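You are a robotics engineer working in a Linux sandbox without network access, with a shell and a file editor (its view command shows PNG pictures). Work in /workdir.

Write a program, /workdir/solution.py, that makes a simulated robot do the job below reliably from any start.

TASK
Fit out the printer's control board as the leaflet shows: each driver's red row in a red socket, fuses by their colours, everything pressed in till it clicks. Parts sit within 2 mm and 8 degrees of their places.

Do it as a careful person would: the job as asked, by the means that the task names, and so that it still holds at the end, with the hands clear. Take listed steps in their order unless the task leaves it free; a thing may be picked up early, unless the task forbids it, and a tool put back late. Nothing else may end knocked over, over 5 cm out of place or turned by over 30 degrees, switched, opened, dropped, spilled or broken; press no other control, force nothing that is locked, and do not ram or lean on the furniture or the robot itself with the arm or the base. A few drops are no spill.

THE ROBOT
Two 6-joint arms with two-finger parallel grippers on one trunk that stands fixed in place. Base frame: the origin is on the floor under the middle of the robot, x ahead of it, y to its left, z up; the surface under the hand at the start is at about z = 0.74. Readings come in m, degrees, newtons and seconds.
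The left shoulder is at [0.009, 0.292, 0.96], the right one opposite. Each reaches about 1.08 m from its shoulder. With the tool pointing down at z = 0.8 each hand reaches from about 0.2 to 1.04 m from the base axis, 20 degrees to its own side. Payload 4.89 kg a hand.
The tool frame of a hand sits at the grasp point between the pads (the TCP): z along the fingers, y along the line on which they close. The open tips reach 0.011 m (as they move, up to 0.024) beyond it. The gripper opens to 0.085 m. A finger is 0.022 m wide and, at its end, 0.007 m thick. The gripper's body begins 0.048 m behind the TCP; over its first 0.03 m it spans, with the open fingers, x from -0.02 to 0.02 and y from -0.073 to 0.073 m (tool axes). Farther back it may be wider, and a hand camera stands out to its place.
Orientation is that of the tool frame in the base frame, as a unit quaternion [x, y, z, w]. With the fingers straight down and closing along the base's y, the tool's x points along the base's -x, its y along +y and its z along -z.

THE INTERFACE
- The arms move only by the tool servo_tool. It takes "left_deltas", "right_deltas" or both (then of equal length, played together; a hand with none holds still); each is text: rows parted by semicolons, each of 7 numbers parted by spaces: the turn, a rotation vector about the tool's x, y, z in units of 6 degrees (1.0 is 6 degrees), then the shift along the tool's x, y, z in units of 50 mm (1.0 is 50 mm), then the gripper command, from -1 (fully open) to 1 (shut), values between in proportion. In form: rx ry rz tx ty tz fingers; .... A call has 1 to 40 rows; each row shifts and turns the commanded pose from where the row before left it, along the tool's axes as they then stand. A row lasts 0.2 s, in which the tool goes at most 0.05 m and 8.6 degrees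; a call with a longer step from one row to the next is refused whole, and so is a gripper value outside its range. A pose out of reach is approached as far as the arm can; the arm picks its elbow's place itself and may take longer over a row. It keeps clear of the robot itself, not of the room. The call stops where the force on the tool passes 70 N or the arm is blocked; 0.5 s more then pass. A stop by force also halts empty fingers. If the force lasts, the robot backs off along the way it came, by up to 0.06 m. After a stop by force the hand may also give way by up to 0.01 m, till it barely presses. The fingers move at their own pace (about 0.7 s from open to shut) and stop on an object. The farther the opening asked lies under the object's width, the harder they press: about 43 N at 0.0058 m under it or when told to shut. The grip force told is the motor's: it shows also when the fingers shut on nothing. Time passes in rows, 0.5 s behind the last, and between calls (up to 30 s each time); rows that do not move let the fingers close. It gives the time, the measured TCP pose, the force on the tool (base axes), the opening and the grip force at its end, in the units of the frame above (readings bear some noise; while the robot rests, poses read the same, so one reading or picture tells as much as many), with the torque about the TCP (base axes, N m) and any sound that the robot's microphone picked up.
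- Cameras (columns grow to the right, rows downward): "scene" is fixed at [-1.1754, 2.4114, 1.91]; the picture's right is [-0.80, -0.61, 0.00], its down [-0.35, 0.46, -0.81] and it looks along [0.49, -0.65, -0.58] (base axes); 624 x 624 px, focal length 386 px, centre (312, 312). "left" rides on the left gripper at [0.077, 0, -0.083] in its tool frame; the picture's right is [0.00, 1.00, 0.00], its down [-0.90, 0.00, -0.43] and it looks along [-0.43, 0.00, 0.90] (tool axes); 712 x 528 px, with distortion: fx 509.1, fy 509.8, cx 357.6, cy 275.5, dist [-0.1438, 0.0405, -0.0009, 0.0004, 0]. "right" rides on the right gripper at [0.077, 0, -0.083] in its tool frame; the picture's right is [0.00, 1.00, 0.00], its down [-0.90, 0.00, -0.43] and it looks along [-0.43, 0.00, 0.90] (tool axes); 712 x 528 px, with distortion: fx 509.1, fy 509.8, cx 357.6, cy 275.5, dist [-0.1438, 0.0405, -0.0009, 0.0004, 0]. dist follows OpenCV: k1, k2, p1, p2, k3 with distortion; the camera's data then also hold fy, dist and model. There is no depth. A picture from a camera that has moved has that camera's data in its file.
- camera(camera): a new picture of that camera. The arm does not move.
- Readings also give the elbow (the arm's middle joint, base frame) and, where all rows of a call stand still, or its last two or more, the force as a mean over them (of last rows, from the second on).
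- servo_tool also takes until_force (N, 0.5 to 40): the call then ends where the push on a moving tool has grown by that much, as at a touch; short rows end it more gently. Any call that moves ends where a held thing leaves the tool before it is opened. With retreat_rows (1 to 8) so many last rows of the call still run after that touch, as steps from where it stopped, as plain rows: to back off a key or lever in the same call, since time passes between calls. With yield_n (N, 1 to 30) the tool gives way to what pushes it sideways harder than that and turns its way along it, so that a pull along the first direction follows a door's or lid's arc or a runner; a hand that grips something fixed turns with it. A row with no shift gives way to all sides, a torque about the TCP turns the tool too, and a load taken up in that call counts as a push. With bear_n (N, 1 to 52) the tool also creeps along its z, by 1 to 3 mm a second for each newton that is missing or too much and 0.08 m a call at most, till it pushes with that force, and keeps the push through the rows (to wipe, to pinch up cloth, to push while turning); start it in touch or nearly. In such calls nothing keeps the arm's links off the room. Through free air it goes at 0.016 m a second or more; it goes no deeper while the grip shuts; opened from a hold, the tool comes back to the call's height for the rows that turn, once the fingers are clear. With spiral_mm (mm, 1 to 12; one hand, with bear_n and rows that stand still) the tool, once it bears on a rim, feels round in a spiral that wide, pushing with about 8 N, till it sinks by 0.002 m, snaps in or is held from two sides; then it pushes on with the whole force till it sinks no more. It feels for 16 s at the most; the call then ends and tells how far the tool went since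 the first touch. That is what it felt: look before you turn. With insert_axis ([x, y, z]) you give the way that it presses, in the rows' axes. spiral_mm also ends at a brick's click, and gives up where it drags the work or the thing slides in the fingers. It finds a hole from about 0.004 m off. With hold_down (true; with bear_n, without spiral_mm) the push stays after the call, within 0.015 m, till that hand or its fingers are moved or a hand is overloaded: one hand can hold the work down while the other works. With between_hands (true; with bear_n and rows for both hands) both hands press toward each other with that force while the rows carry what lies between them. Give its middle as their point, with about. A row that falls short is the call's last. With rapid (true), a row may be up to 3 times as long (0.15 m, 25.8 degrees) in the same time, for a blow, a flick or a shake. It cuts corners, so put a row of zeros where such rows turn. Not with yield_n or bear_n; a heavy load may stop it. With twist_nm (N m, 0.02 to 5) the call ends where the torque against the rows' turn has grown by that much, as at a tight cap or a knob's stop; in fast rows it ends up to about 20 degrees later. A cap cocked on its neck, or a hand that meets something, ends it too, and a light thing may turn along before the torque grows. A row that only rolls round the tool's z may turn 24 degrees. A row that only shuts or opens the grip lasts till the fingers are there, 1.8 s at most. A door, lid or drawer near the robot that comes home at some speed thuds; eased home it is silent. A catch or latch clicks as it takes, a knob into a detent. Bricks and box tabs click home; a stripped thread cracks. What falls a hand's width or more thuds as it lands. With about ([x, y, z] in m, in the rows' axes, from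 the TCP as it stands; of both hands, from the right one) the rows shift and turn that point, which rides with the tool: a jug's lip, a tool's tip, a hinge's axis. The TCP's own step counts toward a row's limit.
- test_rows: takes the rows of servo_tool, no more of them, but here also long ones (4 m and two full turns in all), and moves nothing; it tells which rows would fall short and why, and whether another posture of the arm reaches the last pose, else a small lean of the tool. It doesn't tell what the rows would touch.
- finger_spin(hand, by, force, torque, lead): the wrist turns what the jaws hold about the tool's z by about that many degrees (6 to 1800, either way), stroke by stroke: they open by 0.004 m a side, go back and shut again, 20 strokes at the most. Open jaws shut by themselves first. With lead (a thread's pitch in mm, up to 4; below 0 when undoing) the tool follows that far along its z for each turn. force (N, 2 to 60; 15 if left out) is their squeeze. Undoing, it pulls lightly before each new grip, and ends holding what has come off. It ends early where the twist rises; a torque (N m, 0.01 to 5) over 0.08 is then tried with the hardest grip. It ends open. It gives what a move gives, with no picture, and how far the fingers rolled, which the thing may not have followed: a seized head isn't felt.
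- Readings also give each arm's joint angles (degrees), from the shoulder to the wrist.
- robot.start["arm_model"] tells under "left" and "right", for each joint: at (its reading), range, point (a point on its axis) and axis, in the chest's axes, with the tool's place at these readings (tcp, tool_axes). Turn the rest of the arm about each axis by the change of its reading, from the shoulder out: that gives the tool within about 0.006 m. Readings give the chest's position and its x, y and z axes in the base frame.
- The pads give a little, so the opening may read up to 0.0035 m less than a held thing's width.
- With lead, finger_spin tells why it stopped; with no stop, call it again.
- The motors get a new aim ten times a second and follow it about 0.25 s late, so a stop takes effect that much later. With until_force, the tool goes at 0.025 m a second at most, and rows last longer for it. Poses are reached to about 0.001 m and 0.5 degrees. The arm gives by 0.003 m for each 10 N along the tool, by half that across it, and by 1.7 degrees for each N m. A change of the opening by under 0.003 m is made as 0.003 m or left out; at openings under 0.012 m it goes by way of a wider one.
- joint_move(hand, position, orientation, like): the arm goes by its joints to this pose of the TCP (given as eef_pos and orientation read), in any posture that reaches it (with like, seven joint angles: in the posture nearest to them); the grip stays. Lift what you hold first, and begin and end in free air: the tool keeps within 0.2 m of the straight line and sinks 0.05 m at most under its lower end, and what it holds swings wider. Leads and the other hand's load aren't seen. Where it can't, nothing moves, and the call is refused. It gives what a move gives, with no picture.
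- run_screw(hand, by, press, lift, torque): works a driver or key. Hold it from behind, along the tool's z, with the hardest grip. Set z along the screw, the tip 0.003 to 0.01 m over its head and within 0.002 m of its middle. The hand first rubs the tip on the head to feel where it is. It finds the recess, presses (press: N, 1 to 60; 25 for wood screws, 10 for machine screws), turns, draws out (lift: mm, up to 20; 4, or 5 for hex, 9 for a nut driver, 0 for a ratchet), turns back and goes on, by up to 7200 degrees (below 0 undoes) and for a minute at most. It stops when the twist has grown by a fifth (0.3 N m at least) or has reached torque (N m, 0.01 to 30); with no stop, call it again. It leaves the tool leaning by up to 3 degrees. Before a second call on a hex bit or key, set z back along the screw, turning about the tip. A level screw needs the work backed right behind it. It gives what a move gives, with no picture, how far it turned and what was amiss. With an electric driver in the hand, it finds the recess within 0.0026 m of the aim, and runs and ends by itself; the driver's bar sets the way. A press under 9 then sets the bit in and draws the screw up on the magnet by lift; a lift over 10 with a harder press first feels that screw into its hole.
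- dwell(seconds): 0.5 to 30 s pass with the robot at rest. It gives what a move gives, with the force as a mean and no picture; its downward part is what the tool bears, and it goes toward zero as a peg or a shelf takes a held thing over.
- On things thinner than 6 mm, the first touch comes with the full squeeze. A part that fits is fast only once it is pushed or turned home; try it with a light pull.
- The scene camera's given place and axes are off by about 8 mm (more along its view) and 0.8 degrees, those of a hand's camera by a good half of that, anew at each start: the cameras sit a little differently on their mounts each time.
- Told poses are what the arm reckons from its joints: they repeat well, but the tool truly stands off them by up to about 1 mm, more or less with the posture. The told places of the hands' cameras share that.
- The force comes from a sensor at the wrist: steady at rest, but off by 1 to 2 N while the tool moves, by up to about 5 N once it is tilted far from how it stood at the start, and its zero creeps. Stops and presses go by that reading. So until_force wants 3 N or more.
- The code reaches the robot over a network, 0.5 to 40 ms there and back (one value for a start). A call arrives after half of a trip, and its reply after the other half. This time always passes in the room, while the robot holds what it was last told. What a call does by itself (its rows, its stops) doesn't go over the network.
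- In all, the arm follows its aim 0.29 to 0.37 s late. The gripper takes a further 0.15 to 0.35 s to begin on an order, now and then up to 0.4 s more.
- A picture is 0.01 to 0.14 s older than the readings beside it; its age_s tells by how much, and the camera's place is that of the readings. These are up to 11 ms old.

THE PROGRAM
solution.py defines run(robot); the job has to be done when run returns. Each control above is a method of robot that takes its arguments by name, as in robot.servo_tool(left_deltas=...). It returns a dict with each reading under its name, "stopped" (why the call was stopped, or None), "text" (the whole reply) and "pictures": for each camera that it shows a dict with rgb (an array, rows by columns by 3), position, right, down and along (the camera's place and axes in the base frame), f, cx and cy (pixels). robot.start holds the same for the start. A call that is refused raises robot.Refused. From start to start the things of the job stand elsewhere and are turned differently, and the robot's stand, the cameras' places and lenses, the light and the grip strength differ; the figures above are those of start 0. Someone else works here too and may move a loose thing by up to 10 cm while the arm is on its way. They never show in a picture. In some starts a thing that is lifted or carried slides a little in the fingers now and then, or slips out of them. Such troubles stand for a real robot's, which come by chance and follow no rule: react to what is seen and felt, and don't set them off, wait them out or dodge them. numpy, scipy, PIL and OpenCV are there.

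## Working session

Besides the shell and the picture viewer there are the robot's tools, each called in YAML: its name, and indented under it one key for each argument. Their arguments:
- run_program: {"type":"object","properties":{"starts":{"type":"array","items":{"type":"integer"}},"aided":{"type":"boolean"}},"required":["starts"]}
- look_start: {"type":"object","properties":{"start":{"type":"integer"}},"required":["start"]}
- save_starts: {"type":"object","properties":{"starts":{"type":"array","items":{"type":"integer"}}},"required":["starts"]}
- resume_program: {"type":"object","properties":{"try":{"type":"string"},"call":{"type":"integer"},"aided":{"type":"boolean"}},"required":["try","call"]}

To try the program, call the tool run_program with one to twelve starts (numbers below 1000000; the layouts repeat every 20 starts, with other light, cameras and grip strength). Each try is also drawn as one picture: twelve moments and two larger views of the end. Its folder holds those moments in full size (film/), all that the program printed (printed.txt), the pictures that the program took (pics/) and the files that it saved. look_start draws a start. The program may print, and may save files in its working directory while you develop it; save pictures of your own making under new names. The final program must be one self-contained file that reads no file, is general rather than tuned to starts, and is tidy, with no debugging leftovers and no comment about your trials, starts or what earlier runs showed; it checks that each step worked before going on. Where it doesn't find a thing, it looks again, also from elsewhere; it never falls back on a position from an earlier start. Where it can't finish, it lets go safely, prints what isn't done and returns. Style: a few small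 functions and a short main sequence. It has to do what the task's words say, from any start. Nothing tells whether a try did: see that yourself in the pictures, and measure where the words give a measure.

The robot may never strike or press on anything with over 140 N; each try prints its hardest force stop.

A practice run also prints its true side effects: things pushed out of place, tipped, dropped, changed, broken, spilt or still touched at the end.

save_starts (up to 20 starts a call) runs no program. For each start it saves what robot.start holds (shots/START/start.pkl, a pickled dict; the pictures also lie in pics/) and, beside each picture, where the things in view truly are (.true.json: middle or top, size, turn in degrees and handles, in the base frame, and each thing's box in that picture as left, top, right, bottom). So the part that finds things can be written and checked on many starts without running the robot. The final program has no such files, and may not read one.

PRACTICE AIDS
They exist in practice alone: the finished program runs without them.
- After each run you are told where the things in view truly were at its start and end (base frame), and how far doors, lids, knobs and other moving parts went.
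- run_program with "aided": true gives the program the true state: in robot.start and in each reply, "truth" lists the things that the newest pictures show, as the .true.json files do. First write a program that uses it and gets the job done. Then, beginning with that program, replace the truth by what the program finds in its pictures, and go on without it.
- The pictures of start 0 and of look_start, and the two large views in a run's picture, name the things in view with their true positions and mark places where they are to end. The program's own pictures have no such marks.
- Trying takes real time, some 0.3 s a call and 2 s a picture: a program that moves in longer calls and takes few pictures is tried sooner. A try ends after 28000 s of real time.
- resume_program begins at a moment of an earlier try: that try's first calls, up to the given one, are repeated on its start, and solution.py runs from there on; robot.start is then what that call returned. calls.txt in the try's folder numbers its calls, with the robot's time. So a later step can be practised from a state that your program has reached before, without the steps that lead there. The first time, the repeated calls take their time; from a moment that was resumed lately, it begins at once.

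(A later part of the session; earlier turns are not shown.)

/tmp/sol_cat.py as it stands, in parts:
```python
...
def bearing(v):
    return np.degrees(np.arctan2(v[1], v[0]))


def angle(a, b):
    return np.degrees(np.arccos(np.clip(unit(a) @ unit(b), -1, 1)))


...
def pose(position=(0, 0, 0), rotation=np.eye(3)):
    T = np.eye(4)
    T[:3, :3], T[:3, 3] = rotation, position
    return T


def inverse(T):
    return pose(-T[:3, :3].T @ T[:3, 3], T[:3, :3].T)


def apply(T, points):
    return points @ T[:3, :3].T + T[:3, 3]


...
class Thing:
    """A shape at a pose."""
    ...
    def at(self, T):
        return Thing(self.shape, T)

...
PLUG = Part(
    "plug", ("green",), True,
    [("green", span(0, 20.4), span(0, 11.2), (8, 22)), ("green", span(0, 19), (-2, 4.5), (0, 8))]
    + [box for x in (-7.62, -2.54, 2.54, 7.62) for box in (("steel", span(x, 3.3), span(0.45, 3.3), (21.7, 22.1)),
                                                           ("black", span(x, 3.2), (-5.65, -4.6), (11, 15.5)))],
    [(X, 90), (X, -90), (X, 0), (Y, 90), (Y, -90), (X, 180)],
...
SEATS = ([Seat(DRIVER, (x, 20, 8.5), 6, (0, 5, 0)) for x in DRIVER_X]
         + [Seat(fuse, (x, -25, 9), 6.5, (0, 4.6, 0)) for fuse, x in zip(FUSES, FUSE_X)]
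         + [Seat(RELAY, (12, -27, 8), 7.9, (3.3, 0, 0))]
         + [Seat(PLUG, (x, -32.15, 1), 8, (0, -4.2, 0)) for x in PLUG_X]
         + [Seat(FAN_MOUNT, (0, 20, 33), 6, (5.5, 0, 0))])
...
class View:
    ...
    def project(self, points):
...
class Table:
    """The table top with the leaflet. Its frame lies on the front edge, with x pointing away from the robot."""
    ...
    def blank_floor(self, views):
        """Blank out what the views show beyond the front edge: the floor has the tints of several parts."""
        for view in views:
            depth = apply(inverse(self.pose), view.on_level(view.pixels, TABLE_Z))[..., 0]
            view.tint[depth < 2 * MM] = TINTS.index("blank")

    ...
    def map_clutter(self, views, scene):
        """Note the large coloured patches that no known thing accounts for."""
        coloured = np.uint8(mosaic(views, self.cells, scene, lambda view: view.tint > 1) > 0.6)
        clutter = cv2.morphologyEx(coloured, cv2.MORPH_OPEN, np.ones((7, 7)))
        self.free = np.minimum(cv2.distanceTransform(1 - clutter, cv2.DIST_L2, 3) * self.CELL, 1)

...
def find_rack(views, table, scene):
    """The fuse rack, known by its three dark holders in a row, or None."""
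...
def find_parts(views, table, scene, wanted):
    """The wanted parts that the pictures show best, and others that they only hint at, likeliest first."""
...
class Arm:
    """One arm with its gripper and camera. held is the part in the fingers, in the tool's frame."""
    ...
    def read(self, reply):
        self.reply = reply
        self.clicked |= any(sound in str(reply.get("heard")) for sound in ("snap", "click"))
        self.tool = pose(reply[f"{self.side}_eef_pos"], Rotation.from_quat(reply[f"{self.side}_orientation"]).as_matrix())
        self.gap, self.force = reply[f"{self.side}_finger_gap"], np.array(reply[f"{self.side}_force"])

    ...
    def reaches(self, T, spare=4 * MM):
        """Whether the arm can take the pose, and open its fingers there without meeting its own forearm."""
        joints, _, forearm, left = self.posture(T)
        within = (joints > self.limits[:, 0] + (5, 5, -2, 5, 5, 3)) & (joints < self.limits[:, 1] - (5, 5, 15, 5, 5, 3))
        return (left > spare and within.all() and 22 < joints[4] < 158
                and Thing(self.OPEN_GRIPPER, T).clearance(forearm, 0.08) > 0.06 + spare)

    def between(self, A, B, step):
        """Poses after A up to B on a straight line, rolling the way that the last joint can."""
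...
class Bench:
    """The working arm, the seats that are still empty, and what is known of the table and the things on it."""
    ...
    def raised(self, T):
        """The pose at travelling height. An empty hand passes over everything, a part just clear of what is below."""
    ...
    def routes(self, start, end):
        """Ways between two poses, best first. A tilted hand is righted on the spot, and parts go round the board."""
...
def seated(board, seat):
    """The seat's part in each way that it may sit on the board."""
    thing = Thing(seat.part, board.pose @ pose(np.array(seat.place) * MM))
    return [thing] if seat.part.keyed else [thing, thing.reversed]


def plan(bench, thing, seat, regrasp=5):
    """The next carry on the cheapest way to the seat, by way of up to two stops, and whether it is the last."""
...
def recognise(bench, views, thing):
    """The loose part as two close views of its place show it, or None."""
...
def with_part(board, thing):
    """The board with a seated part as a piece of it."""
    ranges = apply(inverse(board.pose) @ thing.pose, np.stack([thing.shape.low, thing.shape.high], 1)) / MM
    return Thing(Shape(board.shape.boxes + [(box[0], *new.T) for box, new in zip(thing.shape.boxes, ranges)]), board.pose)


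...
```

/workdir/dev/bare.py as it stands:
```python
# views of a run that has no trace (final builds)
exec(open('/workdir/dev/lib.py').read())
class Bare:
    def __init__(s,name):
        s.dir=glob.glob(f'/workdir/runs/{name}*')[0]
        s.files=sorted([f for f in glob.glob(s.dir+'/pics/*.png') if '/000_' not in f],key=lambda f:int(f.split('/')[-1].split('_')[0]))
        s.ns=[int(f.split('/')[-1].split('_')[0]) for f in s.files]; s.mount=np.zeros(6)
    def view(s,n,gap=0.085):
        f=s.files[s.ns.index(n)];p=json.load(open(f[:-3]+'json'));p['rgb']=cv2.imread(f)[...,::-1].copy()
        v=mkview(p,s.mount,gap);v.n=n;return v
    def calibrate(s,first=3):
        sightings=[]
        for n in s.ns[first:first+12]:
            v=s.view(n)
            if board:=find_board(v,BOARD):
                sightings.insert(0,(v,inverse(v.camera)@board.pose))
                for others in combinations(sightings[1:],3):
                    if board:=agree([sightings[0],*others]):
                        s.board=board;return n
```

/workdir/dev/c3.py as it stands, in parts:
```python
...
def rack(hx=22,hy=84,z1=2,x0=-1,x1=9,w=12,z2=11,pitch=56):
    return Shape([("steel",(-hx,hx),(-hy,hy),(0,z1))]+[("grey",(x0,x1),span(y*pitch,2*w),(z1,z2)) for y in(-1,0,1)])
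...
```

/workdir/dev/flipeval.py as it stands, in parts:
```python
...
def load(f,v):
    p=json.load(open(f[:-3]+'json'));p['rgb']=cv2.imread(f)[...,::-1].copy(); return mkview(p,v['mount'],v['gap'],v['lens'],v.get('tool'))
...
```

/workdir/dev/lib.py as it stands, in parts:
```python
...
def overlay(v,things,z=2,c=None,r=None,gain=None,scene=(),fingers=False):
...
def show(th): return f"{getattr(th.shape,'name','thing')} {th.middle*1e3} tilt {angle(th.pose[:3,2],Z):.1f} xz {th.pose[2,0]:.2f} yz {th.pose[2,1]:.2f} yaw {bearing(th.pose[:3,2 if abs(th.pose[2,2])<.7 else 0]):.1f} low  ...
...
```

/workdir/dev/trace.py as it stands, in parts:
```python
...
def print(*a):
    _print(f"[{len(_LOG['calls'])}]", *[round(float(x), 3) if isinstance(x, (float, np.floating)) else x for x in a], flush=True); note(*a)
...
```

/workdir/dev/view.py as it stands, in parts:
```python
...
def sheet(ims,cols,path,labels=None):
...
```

View /workdir/v/114a.png

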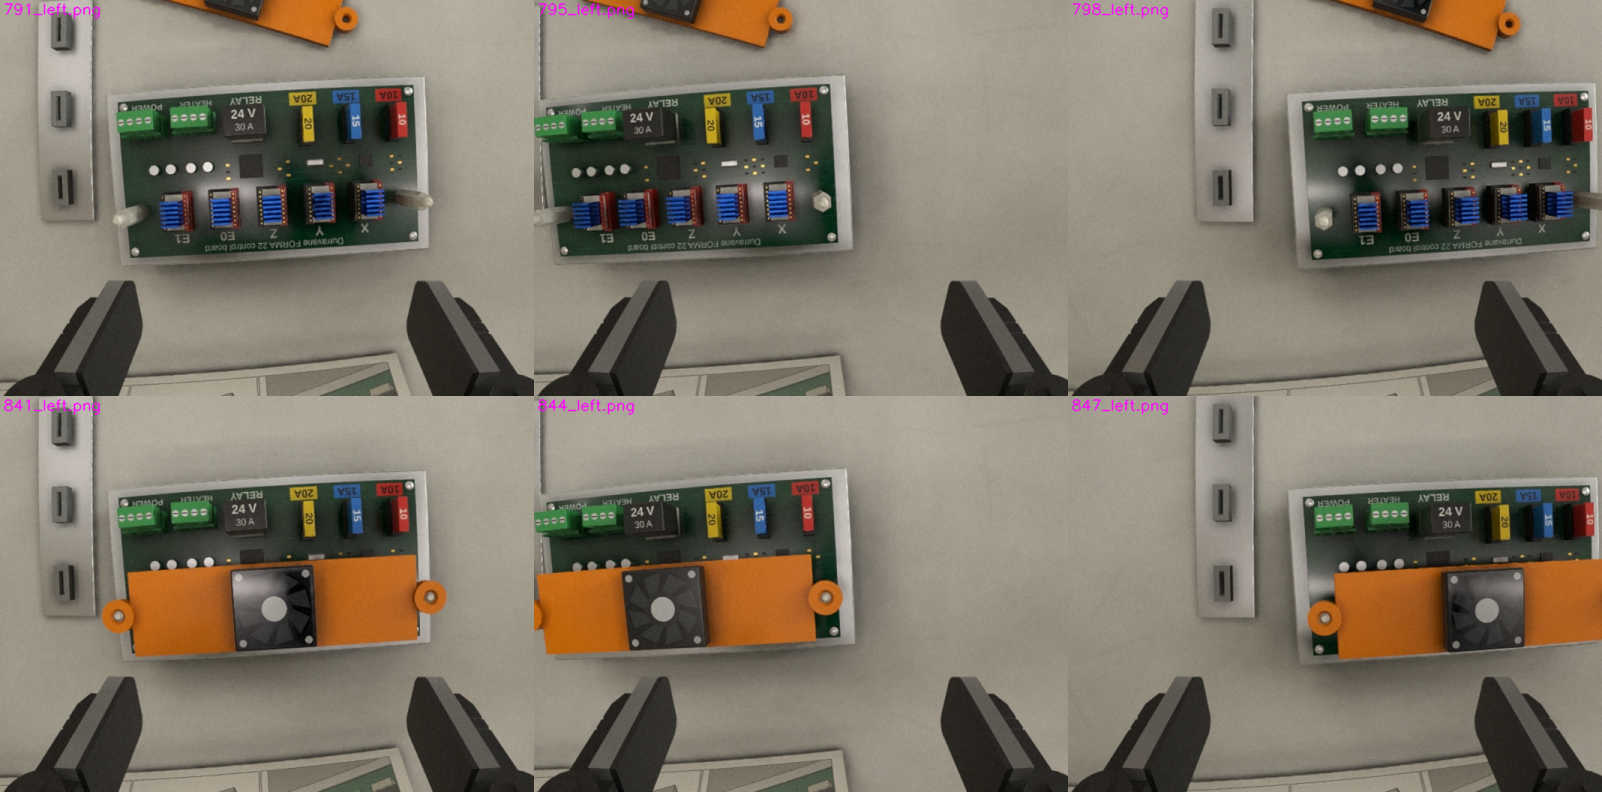

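run_program:
  starts: [120,121,122,123,124,125,126,127,128,129]

```text
start 120: the program ran to its end; ended at 2251 s after 965 calls; force stops 0; side effects: none; picture: runs/049_start120/film.png
truly, at the start (base frame, m): control unit middle [0.875, -0.177, 0.786], turned -94.0 degrees; stepper driver middle [0.713, -0.037, 0.747], turned 156.0 degrees; stepper driver middle [0.707, 0.043, 0.747], turned 89.0 degrees; stepper driver middle [0.778, -0.039, 0.747], turned -31.0 degrees; stepper driver middle [0.929, 0.033, 0.747], turned -46.0 degrees; stepper driver middle [0.751, 0.007, 0.747], turned -98.0 degrees; red fuse middle [0.939, -0.335, 0.742], turned -55.0 degrees; blue fuse middle [0.699, -0.391, 0.742], turned 91.0 degrees; yellow fuse middle [0.877, -0.451, 0.742], turned -150.0 degrees; relay middle [0.76, -0.448, 0.748], turned 125.0 degrees; terminal plug middle [0.704, -0.264, 0.746], turned 123.0 degrees; terminal plug middle [0.643, -0.378, 0.746], turned -7.0 degrees; fan mount middle [0.681, -0.164, 0.747], turned 35.0 degrees; fuse rack middle [0.802, -0.32, 0.745], turned -90.0 degrees
truly, at the end (base frame, m): control unit middle [0.875, -0.177, 0.786], turned -94.0 degrees; stepper driver middle [0.897, -0.15, 0.807], turned -94.0 degrees; stepper driver middle [0.898, -0.122, 0.807], turned -94.0 degrees; stepper driver middle [0.893, -0.206, 0.807], turned -94.0 degrees; stepper driver middle [0.891, -0.234, 0.807], turned -94.0 degrees; stepper driver middle [0.895, -0.178, 0.807], turned -94.0 degrees; red fuse middle [0.855, -0.101, 0.805], turned -94.0 degrees; blue fuse middle [0.853, -0.127, 0.805], turned -94.0 degrees; yellow fuse middle [0.851, -0.153, 0.805], turned -94.0 degrees; relay middle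 [0.847, -0.187, 0.81], turned -94.0 degrees; terminal plug middle [0.838, -0.246, 0.805], turned -93.0 degrees; terminal plug middle [0.84, -0.216, 0.805], turned -94.0 degrees; fan mount middle [0.895, -0.178, 0.833], turned -94.0 degrees; control board leaflet middle [1.083, -0.146, 0.873], turned -92.0 degrees; fuse rack middle [0.802, -0.32, 0.745], turned -90.0 degrees; red tape gun middle [0.816, 0.209, 0.769], turned 10.0 degrees
truly, parts that move: shipping carton left bottom flap turns from 90 (shut) to 0 (open) degrees: 0 at the start, 0 to 0 on the way, 0 at the end; shipping carton back bottom flap turns from 90 (shut) to 0 (open) degrees: 0 at the start, 0 to 0 on the way, 0 at the end; shipping carton back wall turns from 90 (shut) to 0 (open) degrees: 178 at the start, 178 to 178 on the way, 178 at the end; shipping carton right bottom flap turns from 90 (shut) to 0 (open) degrees: -0 at the start, -0 to -0 on the way, -0 at the end; shipping carton right wall turns from 90 (shut) to 0 (open) degrees: 2 at the start, 2 to 2 on the way, 2 at the end; shipping carton back top flap turns from 90 (shut) to 0 (open) degrees: 0 at the start, 0 to 0 on the way, 0 at the end; shipping carton right top flap turns from 90 (shut) to 0 (open) degrees: -0 at the start, -0 to -0 on the way, -0 at the end
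driver: it is not in the fingers
driver: it is not in the fingers
driver: it is not in the fingers
All parts have clicked into their seats.

start 121: the program ran to its end; ended at 1946 s after 904 calls; force stops 0; side effects: none; picture: runs/049_start121/film.png
truly, at the start (base frame, m): control unit middle [0.904, -0.174, 0.786], turned 96.0 degrees; stepper driver middle [0.907, -0.023, 0.747], turned 87.0 degrees; red fuse middle [0.927, -0.402, 0.742], turned 27.0 degrees; blue fuse middle [0.706, -0.165, 0.742], turned -59.0 degrees; yellow fuse middle [0.818, -0.417, 0.742], turned -128.0 degrees; relay middle [0.687, -0.334, 0.748], turned 160.0 degrees; terminal plug middle [0.722, -0.236, 0.746], turned -165.0 degrees; terminal plug middle [0.757, -0.373, 0.746], turned 158.0 degrees; fan mount middle [0.765, -0.115, 0.747], turned -86.0 degrees; fuse rack middle [0.852, -0.32, 0.745], turned -90.0 degrees
truly, at the end (base frame, m): control unit middle [0.904, -0.174, 0.786], turned 96.0 degrees; stepper driver middle [0.884, -0.176, 0.807], turned 96.0 degrees; stepper driver middle [0.891, -0.232, 0.807], turned 97.0 degrees; stepper driver middle [0.887, -0.204, 0.807], turned 96.0 degrees; stepper driver middle [0.878, -0.121, 0.807], turned 97.0 degrees; stepper driver middle [0.881, -0.149, 0.807], turned 96.0 degrees; red fuse middle [0.937, -0.245, 0.805], turned -84.0 degrees; blue fuse middle [0.934, -0.219, 0.805], turned -84.0 degrees; yellow fuse middle [0.932, -0.193, 0.805], turned -84.0 degrees; relay middle [0.929, -0.159, 0.81], turned 96.0 degrees; terminal plug middle [0.931, -0.129, 0.805], turned 96.0 degrees; terminal plug middle [0.928, -0.099, 0.805], turned 96.0 degrees; fan mount middle [0.884, -0.176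, 0.833], turned 96.0 degrees; fuse rack middle [0.852, -0.32, 0.745], turned -90.0 degrees; control board leaflet middle [1.148, -0.221, 0.873], turned -79.0 degrees; red tape gun middle [0.866, 0.209, 0.769], turned 10.0 degrees
truly, parts that move: shipping carton right bottom flap turns from 90 (shut) to 0 (open) degrees: -0 at the start, -0 to -0 on the way, -0 at the end; shipping carton back bottom flap turns from 90 (shut) to 0 (open) degrees: 0 at the start, 0 to 0 on the way, 0 at the end; shipping carton right wall turns from 90 (shut) to 0 (open) degrees: 2 at the start, 2 to 2 on the way, 2 at the end; shipping carton back wall turns from 90 (shut) to 0 (open) degrees: 178 at the start, 178 to 178 on the way, 178 at the end; shipping carton right top flap turns from 90 (shut) to 0 (open) degrees: -0 at the start, -0 to -0 on the way, -0 at the end; shipping carton back top flap turns from 90 (shut) to 0 (open) degrees: 0 at the start, 0 to 0 on the way, 0 at the end
driver: it is not in the fingers
driver: it is not in the fingers
All parts have clicked into their seats.

start 122: the program ran to its end; ended at 2521 s after 1083 calls; force stops 0; side effects: none; picture: runs/049_start122/film.png
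truly, at the start (base frame, m): control unit middle [0.832, -0.26, 0.786], turned -90.0 degrees; stepper driver middle [0.733, -0.242, 0.747], turned 122.0 degrees; stepper driver middle [0.67, -0.104, 0.747], turned 142.0 degrees; stepper driver middle [0.737, -0.165, 0.747], turned 76.0 degrees; stepper driver middle [0.707, -0.023, 0.751], turned -27.0 degrees; stepper driver middle [0.918, -0.125, 0.747], turned -161.0 degrees; red fuse middle [0.845, -0.526, 0.742], turned -109.0 degrees; blue fuse middle [0.694, -0.37, 0.742], turned -70.0 degrees; yellow fuse middle [0.759, -0.491, 0.742], turned 128.0 degrees; relay middle [0.934, -0.22, 0.748], turned 20.0 degrees; terminal plug middle [0.94, -0.361, 0.746], turned -29.0 degrees; terminal plug middle [0.778, -0.613, 0.746], turned -130.0 degrees; fan mount middle [0.67, -0.24, 0.747], turned -83.0 degrees; fuse rack middle [0.802, -0.42, 0.745], turned -90.0 degrees; red tape gun middle [0.816, 0.109, 0.769], turned 10.0 degrees
truly, at the end (base frame, m): control unit middle [0.832, -0.26, 0.786], turned -90.0 degrees; stepper driver middle [0.852, -0.26, 0.807], turned -90.0 degrees; stepper driver middle [0.852, -0.204, 0.807], turned -90.0 degrees; stepper driver middle [0.852, -0.288, 0.807], turned -90.0 degrees; stepper driver middle [0.852, -0.232, 0.807], turned -90.0 degrees; stepper driver middle [0.852, -0.316, 0.807], turned -90.0 degrees; red fuse middle [0.807, -0.186, 0.805], turned -90.0 degrees; blue fuse middle [0.807, -0.212, 0.805], turned -90.0 degrees; yellow fuse middle [0.807, -0.238, 0.805], turned -90.0 degrees; relay middle [0.805, -0.272, 0.81], turned -90.0 degrees; terminal plug middle [1.008, -0.136, 0.747], turned 118.0 degrees; fan mount middle [0.67, -0.24, 0.747],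 turned -83.0 degrees; red tape gun middle [0.816, 0.109, 0.769], turned 10.0 degrees; control board leaflet middle [1.098, -0.353, 0.873], turned -87.0 degrees; fuse rack middle [0.802, -0.42, 0.745], turned -90.0 degrees; shipping carton back top flap middle [0.868, 0.345, 0.751], turned to 0.0 degrees (shut 90.0, open 0.0)
truly, parts that move: shipping carton right wall turns from 90 (shut) to 0 (open) degrees: 2 at the start, 2 to 2 on the way, 2 at the end; shipping carton back bottom flap turns from 90 (shut) to 0 (open) degrees: 0 at the start, 0 to 0 on the way, 0 at the end; shipping carton back wall turns from 90 (shut) to 0 (open) degrees: 178 at the start, 178 to 178 on the way, 178 at the end; shipping carton right bottom flap turns from 90 (shut) to 0 (open) degrees: -0 at the start, -0 to -0 on the way, -0 at the end; shipping carton back top flap turns from 90 (shut) to 0 (open) degrees: 0 at the start, 0 to 0 on the way, 0 at the end; shipping carton right top flap turns from 90 (shut) to 0 (open) degrees: -0 at the start, -0 to -0 on the way, -0 at the end
plug: it is not in the fingers
plug: there is no way to take hold of it
plug: there is no way to take hold of it
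plug: there is no way to take hold of it
plug: there is no way to take hold of it
plug: there is no way to take hold of it
plug: there is no way to take hold of it
plug: there is no way to take hold of it
plug: there is no way to take hold of it
Stopped: the plug could not be fitted. Not fitted: plug, fan mount.

start 123: the program ran to its end; ended at 2154 s after 937 calls; force stops 0; side effects: none; picture: runs/049_start123/film.png
truly, at the start (base frame, m): control unit middle [0.836, -0.156, 0.786], turned -81.0 degrees; stepper driver middle [0.736, 0.0, 0.747], turned 63.0 degrees; stepper driver middle [0.657, 0.013, 0.747], turned -158.0 degrees; stepper driver middle [0.926, 0.012, 0.747], turned 93.0 degrees; stepper driver middle [0.729, 0.047, 0.747], turned -67.0 degrees; stepper driver middle [0.793, -0.002, 0.751], turned 83.0 degrees; red fuse middle [0.903, -0.345, 0.742], turned 77.0 degrees; blue fuse middle [0.725, -0.384, 0.742], turned -133.0 degrees; yellow fuse middle [0.894, -0.43, 0.742], turned 131.0 degrees; relay middle [0.686, -0.475, 0.748], turned -178.0 degrees; terminal plug middle [0.77, -0.491, 0.746], turned -164.0 degrees; terminal plug middle [0.937, -0.264, 0.746], turned 0.0 degrees; fan mount middle [0.655, -0.134, 0.747], turned -101.0 degrees
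truly, at the end (base frame, m): control unit middle [0.836, -0.156, 0.786], turned -81.0 degrees; stepper driver middle [0.856, -0.153, 0.807], turned -81.0 degrees; stepper driver middle [0.852, -0.125, 0.807], turned -81.0 degrees; stepper driver middle [0.864, -0.208, 0.807], turned -81.0 degrees; stepper driver middle [0.848, -0.098, 0.807], turned -81.0 degrees; stepper driver middle [0.86, -0.181, 0.807], turned -81.0 degrees; red fuse middle [0.801, -0.087, 0.805], turned -81.0 degrees; blue fuse middle [0.804, -0.112, 0.805], turned -81.0 degrees; yellow fuse middle [0.808, -0.138, 0.805], turned -81.0 degrees; relay middle [0.811, -0.172, 0.81], turned 99.0 degrees; terminal plug middle [0.81, -0.202, 0.805], turned -81.0 degrees; terminal plug middle [0.815, -0.232, 0.805], turned -81.0 degrees; fan mount middle [0.856, -0.153, 0.833], turned -81.0 degrees; fuse rack middle [0.802, -0.32, 0.745], turned -90.0 degrees; control board leaflet middle [1.112, -0.096, 0.873], turned -93.0 degrees; red tape gun middle [0.816, 0.209, 0.769], turned 10.0 degrees
truly, parts that move: shipping carton left bottom flap turns from 90 (shut) to 0 (open) degrees: 0 at the start, 0 to 0 on the way, 0 at the end; shipping carton right bottom flap turns from 90 (shut) to 0 (open) degrees: -0 at the start, -0 to -0 on the way, -0 at the end; shipping carton back bottom flap turns from 90 (shut) to 0 (open) degrees: 0 at the start, 0 to 0 on the way, 0 at the end; shipping carton right wall turns from 90 (shut) to 0 (open) degrees: 2 at the start, 2 to 2 on the way, 2 at the end; shipping carton back top flap turns from 90 (shut) to 0 (open) degrees: 0 at the start, 0 to 0 on the way, 0 at the end; shipping carton right top flap turns from 90 (shut) to 0 (open) degrees: -0 at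 the start, -0 to -0 on the way, -0 at the end; shipping carton back wall turns from 90 (shut) to 0 (open) degrees: 178 at the start, 178 to 178 on the way, 178 at the end
driver: it is not in the fingers
yellow fuse: it is not in the fingers
All parts have clicked into their seats.

start 124: the program ran to its end; ended at 1829 s after 831 calls; force stops 0; side effects: none; picture: runs/049_start124/film.png
truly, at the start (base frame, m): control unit middle [0.845, -0.188, 0.786], turned -105.0 degrees; stepper driver middle [0.745, 0.017, 0.747], turned -107.0 degrees; stepper driver middle [0.65, -0.027, 0.747], turned -82.0 degrees; stepper driver middle [0.908, -0.037, 0.751], turned -83.0 degrees; stepper driver middle [0.858, 0.016, 0.747], turned 109.0 degrees; stepper driver middle [0.765, -0.034, 0.747], turned 148.0 degrees; red fuse middle [0.836, -0.339, 0.745], turned 96.0 degrees; blue fuse middle [0.732, -0.317, 0.744], turned 121.0 degrees; yellow fuse middle [0.753, -0.441, 0.742], turned -40.0 degrees; relay middle [0.785, -0.497, 0.748], turned 140.0 degrees; terminal plug middle [0.922, -0.336, 0.746], turned -109.0 degrees; terminal plug middle [0.926, -0.415, 0.746], turned -155.0 degrees; fan mount middle [0.695, -0.186, 0.747], turned 100.0 degrees; fuse rack middle [0.756, -0.349, 0.745], turned -84.0 degrees; red tape gun middle [0.816, 0.159, 0.769], turned 10.0 degrees
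truly, at the end (base frame, m): control unit middle [0.845, -0.188, 0.786], turned -105.0 degrees; stepper driver middle [0.871, -0.166, 0.807], turned -104.0 degrees; stepper driver middle [0.878, -0.139, 0.807], turned -105.0 degrees; stepper driver middle [0.85, -0.247, 0.807], turned -104.0 degrees; stepper driver middle [0.857, -0.22, 0.807], turned -104.0 degrees; stepper driver middle [0.864, -0.193, 0.807], turned -105.0 degrees; red fuse middle [0.84, -0.11, 0.805], turned -105.0 degrees; blue fuse middle [0.833, -0.135, 0.805], turned -105.0 degrees; yellow fuse middle [0.826, -0.16, 0.805], turned -105.0 degrees; relay middle [0.816, -0.193, 0.81], turned 76.0 degrees; terminal plug middle [0.803, -0.22, 0.805], turned -104.0 degrees; terminal plug middle [0.795, -0.25, 0.805], turned -105.0 degrees; fan mount middle [0.864, -0.193, 0.833], turned 75.0 degrees; control board leaflet middle [1.075, -0.256, 0.873], turned -85.0 degrees; fuse rack middle [0.756, -0.349, 0.745], turned -84.0 degrees; red tape gun middle [0.816, 0.159, 0.769], turned 10.0 degrees
truly, parts that move: shipping carton left bottom flap turns from 90 (shut) to 0 (open) degrees: 0 at the start, 0 to 0 on the way, 0 at the end; shipping carton right bottom flap turns from 90 (shut) to 0 (open) degrees: -0 at the start, -0 to -0 on the way, -0 at the end; shipping carton back bottom flap turns from 90 (shut) to 0 (open) degrees: 0 at the start, 0 to 0 on the way, 0 at the end; shipping carton back wall turns from 90 (shut) to 0 (open) degrees: 178 at the start, 178 to 178 on the way, 178 at the end; shipping carton back top flap turns from 90 (shut) to 0 (open) degrees: 0 at the start, 0 to 0 on the way, 0 at the end; shipping carton right wall turns from 90 (shut) to 0 (open) degrees: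 2 at the start, 2 to 2 on the way, 2 at the end; shipping carton right top flap turns from 90 (shut) to 0 (open) degrees: -0 at the start, -0 to -0 on the way, -0 at the end
All parts have clicked into their seats.

start 125: the program ran to its end; ended at 1796 s after 844 calls; force stops 0; side effects: none; picture: runs/049_start125/film.png
truly, at the start (base frame, m): control unit middle [0.684, 0.521, 0.786], turned 96.0 degrees; stepper driver middle [0.558, 0.428, 0.747], turned -113.0 degrees; stepper driver middle [0.42, 0.495, 0.747], turned 52.0 degrees; stepper driver middle [0.523, 0.598, 0.747], turned 34.0 degrees; stepper driver middle [0.457, 0.642, 0.747], turned -99.0 degrees; stepper driver middle [0.596, 0.67, 0.747], turned 88.0 degrees; red fuse middle [0.863, 0.464, 0.742], turned -43.0 degrees; blue fuse middle [0.74, 0.36, 0.745], turned -131.0 degrees; yellow fuse middle [0.842, 0.345, 0.742], turned -135.0 degrees; terminal plug middle [0.631, 0.363, 0.746], turned 172.0 degrees; terminal plug middle [0.817, 0.278, 0.746], turned -116.0 degrees; fan mount middle [0.528, 0.363, 0.747], turned 145.0 degrees; red tape gun middle [0.394, 0.76, 0.769], turned 55.0 degrees
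truly, at the end (base frame, m): control unit middle [0.684, 0.521, 0.786], turned 96.0 degrees; red fuse middle [0.717, 0.45, 0.805], turned -84.0 degrees; blue fuse middle [0.714, 0.476, 0.805], turned 96.0 degrees; yellow fuse middle [0.711, 0.502, 0.805], turned 96.0 degrees; relay middle [0.71, 0.536, 0.81], turned -84.0 degrees; terminal plug middle [0.711, 0.566, 0.805], turned 96.0 degrees; terminal plug middle [0.708, 0.596, 0.805], turned 96.0 degrees; fan mount middle [0.664, 0.519, 0.833], turned -84.0 degrees; fuse rack middle [0.758, 0.376, 0.745], turned -45.0 degrees; control board leaflet middle [0.775, 0.789, 0.873], turned -45.0 degrees; motor shaft middle [0.432, -0.805, 0.809], turned to -0.0 degrees (shut 0.0, open 360.0); double gear middle [0.566, -0.651, 0.751], turned -135.0 degrees; double gear middle [0.502, -0.714, 0.751], turned -135.0 degrees; gearbox frame middle [0.392, -0.845, 0.8], turned -135.0 degrees; output gear middle [0.566, -0.778, 0.76], turned -135.0 degrees
truly, parts that move: shipping carton right bottom flap turns from 90 (shut) to 0 (open) degrees: -0 at the start, -0 to -0 on the way, -0 at the end; shipping carton right wall turns from 90 (shut) to 0 (open) degrees: 2 at the start, 2 to 2 on the way, 2 at the end; shipping carton back bottom flap turns from 90 (shut) to 0 (open) degrees: 0 at the start, 0 to 0 on the way, 0 at the end; shipping carton back wall turns from 90 (shut) to 0 (open) degrees: 178 at the start, 178 to 178 on the way, 178 at the end; shipping carton right top flap turns from 90 (shut) to 0 (open) degrees: -0 at the start, -0 to -0 on the way, -0 at the end; shipping carton back top flap turns from 90 (shut) to 0 (open) degrees: 0 at the start, 0 to 0 on the way, 0 at the end; motor shaft turns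 from 0 (shut) to 360 (open) degrees: -0 at the start, -0 to -0 on the way, -0 at the end
driver: it is not in the fingers
All parts have clicked into their seats.

start 126: the program ran to its end; ended at 2610 s after 1115 calls; force stops 0; side effects: none; picture: runs/049_start126/film.png
truly, at the start (base frame, m): control unit middle [0.832, -0.16, 0.786], turned -90.0 degrees; stepper driver middle [0.648, -0.14, 0.747], turned -143.0 degrees; stepper driver middle [0.805, 0.025, 0.747], turned -84.0 degrees; stepper driver middle [0.927, -0.045, 0.747], turned 88.0 degrees; stepper driver middle [0.712, -0.01, 0.747], turned 135.0 degrees; stepper driver middle [0.875, 0.028, 0.747], turned -85.0 degrees; blue fuse middle [0.787, -0.413, 0.742], turned -33.0 degrees; yellow fuse middle [0.784, -0.332, 0.745], turned 46.0 degrees; relay middle [0.953, -0.359, 0.748], turned -31.0 degrees; terminal plug middle [0.639, -0.288, 0.746], turned -64.0 degrees; terminal plug middle [0.651, -0.21, 0.746], turned 86.0 degrees; fan mount middle [0.716, -0.167, 0.747], turned 91.0 degrees; fuse rack middle [0.802, -0.32, 0.745], turned -90.0 degrees; red tape gun middle [0.816, 0.209, 0.769], turned 10.0 degrees
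truly, at the end (base frame, m): control unit middle [0.832, -0.16, 0.786], turned -90.0 degrees; stepper driver middle [0.852, -0.104, 0.807], turned -90.0 degrees; stepper driver middle [0.852, -0.16, 0.807], turned -90.0 degrees; stepper driver middle [0.852, -0.216, 0.807], turned -90.0 degrees; stepper driver middle [0.852, -0.132, 0.807], turned -90.0 degrees; stepper driver middle [0.852, -0.188, 0.807], turned -90.0 degrees; red fuse middle [0.807, -0.086, 0.805], turned 90.0 degrees; blue fuse middle [0.807, -0.112, 0.805], turned -90.0 degrees; yellow fuse middle [0.807, -0.138, 0.805], turned -90.0 degrees; relay middle [0.805, -0.172, 0.81], turned 90.0 degrees; terminal plug middle [0.799, -0.202, 0.805], turned -90.0 degrees; terminal plug middle [0.799, -0.232, 0.805], turned -90.0 degrees; fan mount middle [0.852, -0.16, 0.833], turned -90.0 degrees; fuse rack middle [0.802, -0.32, 0.745], turned -90.0 degrees; red tape gun middle [0.816, 0.209, 0.769], turned 10.0 degrees; control board leaflet middle [1.135, -0.136, 0.873], turned -98.0 degrees
truly, parts that move: shipping carton left bottom flap turns from 90 (shut) to 0 (open) degrees: 0 at the start, 0 to 0 on the way, 0 at the end; shipping carton front bottom flap turns from 90 (shut) to 0 (open) degrees: 0 at the start, 0 to 0 on the way, 0 at the end; shipping carton back bottom flap turns from 90 (shut) to 0 (open) degrees: 0 at the start, 0 to 0 on the way, 0 at the end; shipping carton back wall turns from 90 (shut) to 0 (open) degrees: 178 at the start, 178 to 178 on the way, 178 at the end; shipping carton right bottom flap turns from 90 (shut) to 0 (open) degrees: -0 at the start, -0 to -0 on the way, -0 at the end; shipping carton right wall turns from 90 (shut) to 0 (open) degrees: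 2 at the start, 2 to 2 on the way, 2 at the end; shipping carton back top flap turns from 90 (shut) to 0 (open) degrees: 0 at the start, 0 to 0 on the way, 0 at the end; shipping carton right top flap turns from 90 (shut) to 0 (open) degrees: -0 at the start, -0 to -0 on the way, -0 at the end
driver: it is not in the fingers
red fuse: it is not in the fingers
relay: it is not to be seen
relay: it is not in the fingers
relay: it has not clicked
All parts have clicked into their seats.

start 127: the program ran to its end; ended at 1925 s after 875 calls; force stops 0; side effects: none; picture: runs/049_start127/film.png
truly, at the start (base frame, m): control unit middle [0.85, -0.171, 0.786], turned 76.0 degrees; stepper driver middle [0.696, -0.007, 0.747], turned -124.0 degrees; stepper driver middle [0.739, 0.007, 0.747], turned 94.0 degrees; stepper driver middle [0.794, -0.018, 0.747], turned -120.0 degrees; stepper driver middle [0.83, 0.056, 0.747], turned -73.0 degrees; stepper driver middle [0.947, 0.003, 0.747], turned 138.0 degrees; red fuse middle [0.854, -0.404, 0.742], turned -14.0 degrees; blue fuse middle [0.685, -0.339, 0.742], turned 97.0 degrees; yellow fuse middle [0.796, -0.414, 0.742], turned 9.0 degrees; relay middle [0.908, -0.391, 0.748], turned 47.0 degrees; terminal plug middle [0.936, -0.342, 0.746], turned 3.0 degrees; terminal plug middle [0.721, -0.427, 0.746], turned 70.0 degrees; fan mount middle [0.669, -0.174, 0.747], turned -99.0 degrees; red tape gun middle [0.816, 0.209, 0.769], turned 10.0 degrees; shipping carton right bottom flap middle [0.7, 0.415, 0.744], turned to -0.0 degrees (shut 90.0, open 0.0); fuse rack middle [0.802, -0.32, 0.745], turned -90.0 degrees
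truly, at the end (base frame, m): control unit middle [0.85, -0.171, 0.786], turned 76.0 degrees; stepper driver middle [0.817, -0.221, 0.807], turned 76.0 degrees; stepper driver middle [0.824, -0.193, 0.807], turned 76.0 degrees; stepper driver middle [0.831, -0.166, 0.807], turned 76.0 degrees; stepper driver middle [0.838, -0.139, 0.807], turned 76.0 degrees; stepper driver middle [0.844, -0.112, 0.807], turned 76.0 degrees; red fuse middle [0.856, -0.249, 0.805], turned -104.0 degrees; blue fuse middle [0.863, -0.224, 0.805], turned 76.0 degrees; yellow fuse middle [0.869, -0.199, 0.805], turned 76.0 degrees; relay middle [0.879, -0.166, 0.81], turned 76.0 degrees; terminal plug middle [0.899, -0.109, 0.805], turned 76.0 degrees; terminal plug middle [0.892, -0.139, 0.805], turned 76.0 degrees; fan mount middle [0.831, -0.166, 0.833], turned -104.0 degrees; control board leaflet middle [1.108, -0.098, 0.873], turned -89.0 degrees; fuse rack middle [0.802, -0.32, 0.745], turned -90.0 degrees; red tape gun middle [0.816, 0.209, 0.769], turned 10.0 degrees
truly, parts that move: shipping carton right bottom flap turns from 90 (shut) to 0 (open) degrees: -0 at the start, -0 to -0 on the way, -0 at the end; shipping carton back bottom flap turns from 90 (shut) to 0 (open) degrees: 0 at the start, 0 to 0 on the way, 0 at the end; shipping carton left bottom flap turns from 90 (shut) to 0 (open) degrees: 0 at the start, 0 to 0 on the way, 0 at the end; shipping carton front bottom flap turns from 90 (shut) to 0 (open) degrees: 0 at the start, 0 to 0 on the way, 0 at the end; shipping carton right wall turns from 90 (shut) to 0 (open) degrees: 2 at the start, 2 to 2 on the way, 2 at the end; shipping carton back wall turns from 90 (shut) to 0 (open) degrees: 178 at the start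, 178 to 178 on the way, 178 at the end; shipping carton back top flap turns from 90 (shut) to 0 (open) degrees: 0 at the start, 0 to 0 on the way, 0 at the end; shipping carton right top flap turns from 90 (shut) to 0 (open) degrees: -0 at the start, -0 to -0 on the way, -0 at the end
yellow fuse: it is not in the fingers
All parts have clicked into their seats.

start 128: the program ran to its end; ended at 2116 s after 953 calls; force stops 0; side effects: none; picture: runs/049_start128/film.png
truly, at the start (base frame, m): control unit middle [0.846, -0.16, 0.786], turned -90.0 degrees; stepper driver middle [0.78, 0.023, 0.747], turned -5.0 degrees; stepper driver middle [0.838, 0.023, 0.747], turned -177.0 degrees; stepper driver middle [0.744, -0.027, 0.747], turned 167.0 degrees; stepper driver middle [0.898, 0.014, 0.747], turned 137.0 degrees; stepper driver middle [0.958, -0.001, 0.747], turned -74.0 degrees; red fuse middle [0.808, -0.386, 0.742], turned -19.0 degrees; blue fuse middle [0.644, -0.25, 0.742], turned -97.0 degrees; yellow fuse middle [0.9, -0.336, 0.745], turned -80.0 degrees; relay middle [0.639, -0.354, 0.748], turned -130.0 degrees; terminal plug middle [0.828, -0.467, 0.746], turned -50.0 degrees; terminal plug middle [0.72, -0.438, 0.746], turned -68.0 degrees; fan mount middle [0.675, -0.071, 0.747], turned 89.0 degrees; red tape gun middle [0.816, 0.209, 0.769], turned 10.0 degrees; shipping carton right bottom flap middle [0.7, 0.415, 0.744], turned to -0.0 degrees (shut 90.0, open 0.0); shipping carton right wall middle [0.782, 0.415, 0.744], turned to 2.0 degrees (shut 90.0, open 0.0)
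truly, at the end (base frame, m): control unit middle [0.846, -0.16, 0.786], turned -90.0 degrees; stepper driver middle [0.866, -0.132, 0.807], turned -89.0 degrees; stepper driver middle [0.866, -0.16, 0.807], turned -89.0 degrees; stepper driver middle [0.866, -0.104, 0.807], turned -89.0 degrees; stepper driver middle [0.866, -0.188, 0.807], turned -90.0 degrees; stepper driver middle [0.866, -0.216, 0.807], turned -90.0 degrees; red fuse middle [0.821, -0.086, 0.805], turned -90.0 degrees; blue fuse middle [0.821, -0.112, 0.805], turned -90.0 degrees; yellow fuse middle [0.821, -0.138, 0.805], turned -90.0 degrees; relay middle [0.819, -0.172, 0.81], turned -89.0 degrees; terminal plug middle [0.814, -0.232, 0.806], turned -89.0 degrees; terminal plug middle [0.814, -0.202, 0.806], turned -90.0 degrees; fan mount middle [0.866, -0.16, 0.833], turned -90.0 degrees; fuse rack middle [0.871, -0.316, 0.745], turned -80.0 degrees; control board leaflet middle [1.111, -0.138, 0.873], turned -92.0 degrees; red tape gun middle [0.816, 0.209, 0.769], turned 10.0 degrees
truly, parts that move: shipping carton right bottom flap turns from 90 (shut) to 0 (open) degrees: -0 at the start, -0 to -0 on the way, -0 at the end; shipping carton right wall turns from 90 (shut) to 0 (open) degrees: 2 at the start, 2 to 2 on the way, 2 at the end; shipping carton back bottom flap turns from 90 (shut) to 0 (open) degrees: 0 at the start, 0 to 0 on the way, 0 at the end; shipping carton back wall turns from 90 (shut) to 0 (open) degrees: 178 at the start, 178 to 178 on the way, 178 at the end; shipping carton left bottom flap turns from 90 (shut) to 0 (open) degrees: 0 at the start, 0 to 0 on the way, 0 at the end; shipping carton back top flap turns from 90 (shut) to 0 (open) degrees: 0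 at the start, 0 to 0 on the way, 0 at the end; shipping carton right top flap turns from 90 (shut) to 0 (open) degrees: -0 at the start, -0 to -0 on the way, -0 at the end
driver: it is not in the fingers
plug: it is not in the fingers
All parts have clicked into their seats.

start 129: the program ran to its end; ended at 1909 s after 868 calls; force stops 0; side effects: none; picture: runs/049_start129/film.png
truly, at the start (base frame, m): control unit middle [0.871, -0.145, 0.786], turned 88.0 degrees; stepper driver middle [0.731, -0.167, 0.747], turned -68.0 degrees; stepper driver middle [0.837, 0.01, 0.747], turned 37.0 degrees; stepper driver middle [0.671, -0.098, 0.747], turned -25.0 degrees; stepper driver middle [0.95, 0.068, 0.747], turned 162.0 degrees; stepper driver middle [0.899, 0.027, 0.747], turned 10.0 degrees; red fuse middle [0.743, -0.226, 0.742], turned 137.0 degrees; blue fuse middle [0.736, -0.44, 0.742], turned 142.0 degrees; yellow fuse middle [0.794, -0.298, 0.745], turned 157.0 degrees; relay middle [0.921, -0.304, 0.748], turned -78.0 degrees; terminal plug middle [0.786, -0.485, 0.746], turned -101.0 degrees; terminal plug middle [0.89, -0.412, 0.746], turned -75.0 degrees; fan mount middle [0.667, -0.301, 0.747], turned -93.0 degrees; fuse rack middle [0.802, -0.32, 0.745], turned -90.0 degrees; red tape gun middle [0.816, 0.209, 0.769], turned 10.0 degrees
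truly, at the end (base frame, m): control unit middle [0.871, -0.145, 0.786], turned 88.0 degrees; stepper driver middle [0.85, -0.172, 0.807], turned 88.0 degrees; stepper driver middle [0.851, -0.144, 0.807], turned 88.0 degrees; stepper driver middle [0.849, -0.2, 0.807], turned 88.0 degrees; stepper driver middle [0.853, -0.089, 0.807], turned 88.0 degrees; stepper driver middle [0.852, -0.116, 0.807], turned 88.0 degrees; red fuse middle [0.894, -0.22, 0.805], turned -92.0 degrees; blue fuse middle [0.895, -0.194, 0.805], turned 88.0 degrees; yellow fuse middle [0.895, -0.168, 0.805], turned 88.0 degrees; relay middle [0.899, -0.134, 0.81], turned 88.0 degrees; terminal plug middle [0.905, -0.104, 0.805], turned 88.0 degrees; terminal plug middle [0.906, -0.074, 0.806], turned 88.0 degrees; fan mount middle [0.851, -0.144, 0.833], turned -92.0 degrees; fuse rack middle [0.802, -0.32, 0.745], turned -90.0 degrees; control board leaflet middle [1.115, -0.213, 0.873], turned -80.0 degrees; red tape gun middle [0.816, 0.209, 0.769], turned 10.0 degrees
truly, parts that move: shipping carton left bottom flap turns from 90 (shut) to 0 (open) degrees: 0 at the start, 0 to 0 on the way, 0 at the end; shipping carton back bottom flap turns from 90 (shut) to 0 (open) degrees: 0 at the start, 0 to 0 on the way, 0 at the end; shipping carton back wall turns from 90 (shut) to 0 (open) degrees: 178 at the start, 178 to 178 on the way, 178 at the end; shipping carton right bottom flap turns from 90 (shut) to 0 (open) degrees: -0 at the start, -0 to -0 on the way, -0 at the end; shipping carton right wall turns from 90 (shut) to 0 (open) degrees: 2 at the start, 2 to 2 on the way, 2 at the end; shipping carton back top flap turns from 90 (shut) to 0 (open) degrees: 0 at the start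, 0 to 0 on the way, 0 at the end; shipping carton right top flap turns from 90 (shut) to 0 (open) degrees: -0 at the start, -0 to -0 on the way, -0 at the end
All parts have clicked into their seats.
```

```bash
cd /workdir
python3 - <<'P'
exec(open('/workdir/dev/bare.py').read())
R=Bare('049_start122');ns=[n for n in R.ns if n>=660][:30];print(ns)
ims=[cv2.resize(cv2.imread(R.files[R.ns.index(n)])[...,::-1],None,fx=.36,fy=.36,interpolation=cv2.INTER_AREA) for n in ns]
sheet(ims,6,'v/122a.png',ns);print(R.ns[-16:])
P
```

```text
[661, 667, 683, 686, 689, 692, 695, 712, 715, 724, 727, 733, 751, 754, 757, 760, 763, 774, 777, 780, 783, 786, 790, 793, 796, 799, 802, 805, 808, 811]
[1093, 1096, 1100, 1103, 1106, 1110, 1116, 1119, 1122, 1125, 1129, 1134, 1137, 1140, 1143, 1146]
```

View /workdir/v/122a.png

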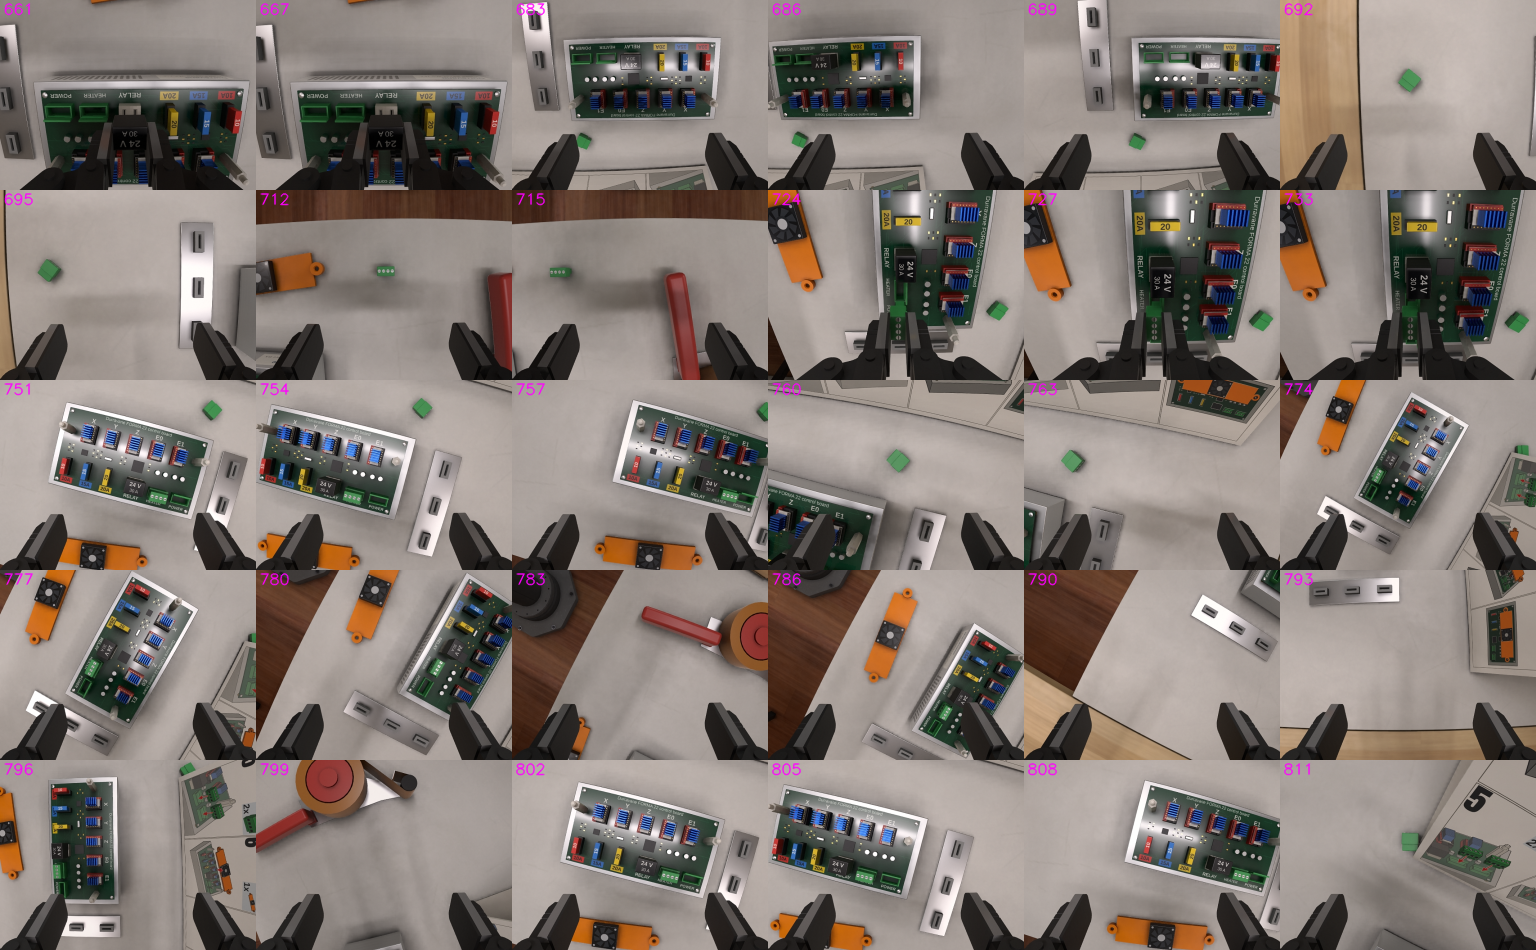

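```bash
cd /workdir; python3 - <<'P'
L=[l.split() for l in open('runs/049_start122/calls.txt')]
cams=[int(l[0]) for l in L if l[3]=='camera']
exec(open('/workdir/dev/bare.py').read())
R=Bare('049_start122');k=cams[R.ns.index(763)];print([(l[0],l[1],l[3][0]) for l in L[k-1:k+11]], 'inspect cams',[cams[R.ns.index(n)] for n in (811,)])
print(R.calibrate(),R.board.middle*1e3)
class F: start=pickle.load(open('shots/2/start.pkl','rb'))
arm=Arm(F,'right');b=Bench(arm,R.board,list(SEATS[10:]))
for s in SEATS[:10]: b.board=with_part(b.board,seated(b.board,s)[0])
views=[R.view(n) for n in (783,786,790,793,796,799)]
t=b.table=Table(views,b.board);t.blank_floor(views);scene=[b.board,t.leaflet]
b.loose,_=find_parts(views,t,scene,[s.part for s in b.seats]);t.map_clutter(views,scene+b.loose);b.rack=find_rack(views,t,scene+b.loose)
print([show(x) for x in b.loose],t.leaflet.pose[:3,3],bearing(t.leaflet.pose[:3,0]),arm.base)
b.loose=[x for x in b.loose if x.shape is not PLUG]
vs=[R.view(n) for n in R.ns[R.ns.index(811):][:2]];th=recognise(b,vs,Thing(PLUG,pose((1.008,-.136,.747))@pose(-PLUG.middle)));print(show(th))
print('in leaflet frame',apply(inverse(t.leaflet.pose),th.middle)*1e3,'reach',np.linalg.norm(th.middle-arm.base))
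old=recognise(b,[R.view(760),R.view(763)],Thing(PLUG,pose((.94,-.361,.747))@pose(-PLUG.middle)));print(show(old))
c,last=plan(b,old,SEATS[10]);print(c.cost,c.width,angle((old.pose@c.grip)[:3,2],-Z),show(c.goal))
arm.held=old.at(inverse(c.grip));arm.gap=c.width
start=b.raised(old.pose@c.grip);end=c.goal.pose@c.grip
for path in b.routes(start,end):
    if all(arm.reaches(P,0) for P in path): break
path=[P for A,B in zip([start]+path,path) for P in arm.between(A,B,.02)]
print([tuple((arm.held.at(P@arm.held.pose).middle*1e3).round().astype(int).tolist()) for P in path[::3]],len(path))
arm.held=None
pickle.dump((vars(t)|{'leaflet':(t.leaflet.shape.boxes,t.leaflet.pose)},b.board.shape.boxes,b.board.pose,th.pose,b.rack.pose,b.loose[0].pose),open('/tmp/s122.pkl','wb'))
sheet([overlay(v,[th],z=3,c=v.project(th.middle),r=110) for v in vs],2,'v/122b.png')
P
```

```text
[('708', '1512.2', 'c'), ('709', '1518.5', 's'), ('710', '1525.2', 's'), ('711', '1526.7', 's'), ('712', '1527.7', 'd'), ('713', '1529.0', 's'), ('714', '1530.7', 's'), ('715', '1536.2', 's'), ('716', '1538.5', 's'), ('717', '1542.9', 's'), ('718', '1543.9', 'd'), ('719', '1544.0', 'c')] inspect cams [755]
29 [ 831.55 -259.76  786.35]
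['fan mount [ 670.28 -240.16  748.99] tilt 0.3 xz -0.01 yz 0.00 yaw -82.5 low 1.2'] [ 1.   -0.37  0.74] 2.652094516138089 [ 0.06 -0.42  0.96]
plug [1007.88 -134.72  745.63] tilt 90.0 xz 0.00 yz 1.00 yaw 27.8 low 0.0
in leaflet frame [ 11.95 233.61  11.78] reach 1.0127298666379496
plug [ 939.17 -360.88  745.63] tilt 89.7 xz -0.00 yz 1.00 yaw -118.5 low 0.0
9.148770420267955 0.020399999999999998 56.65845347995446 plug [668.69 -72.07 751.05] tilt 0.0 xz 0.00 yz 0.00 yaw 89.7 low 0.0
[(939, -361, 774), (936, -367, 767), (920, -372, 797), (878, -381, 807), (836, -390, 797), (808, -395, 768), (766, -403, 771), (735, -395, 774), (726, -353, 763), (718, -311, 771), (709, -269, 780), (701, -227, 781), (692, -185, 774), (683, -143, 772), (674, -100, 762), (669, -72, 762)] 47
```

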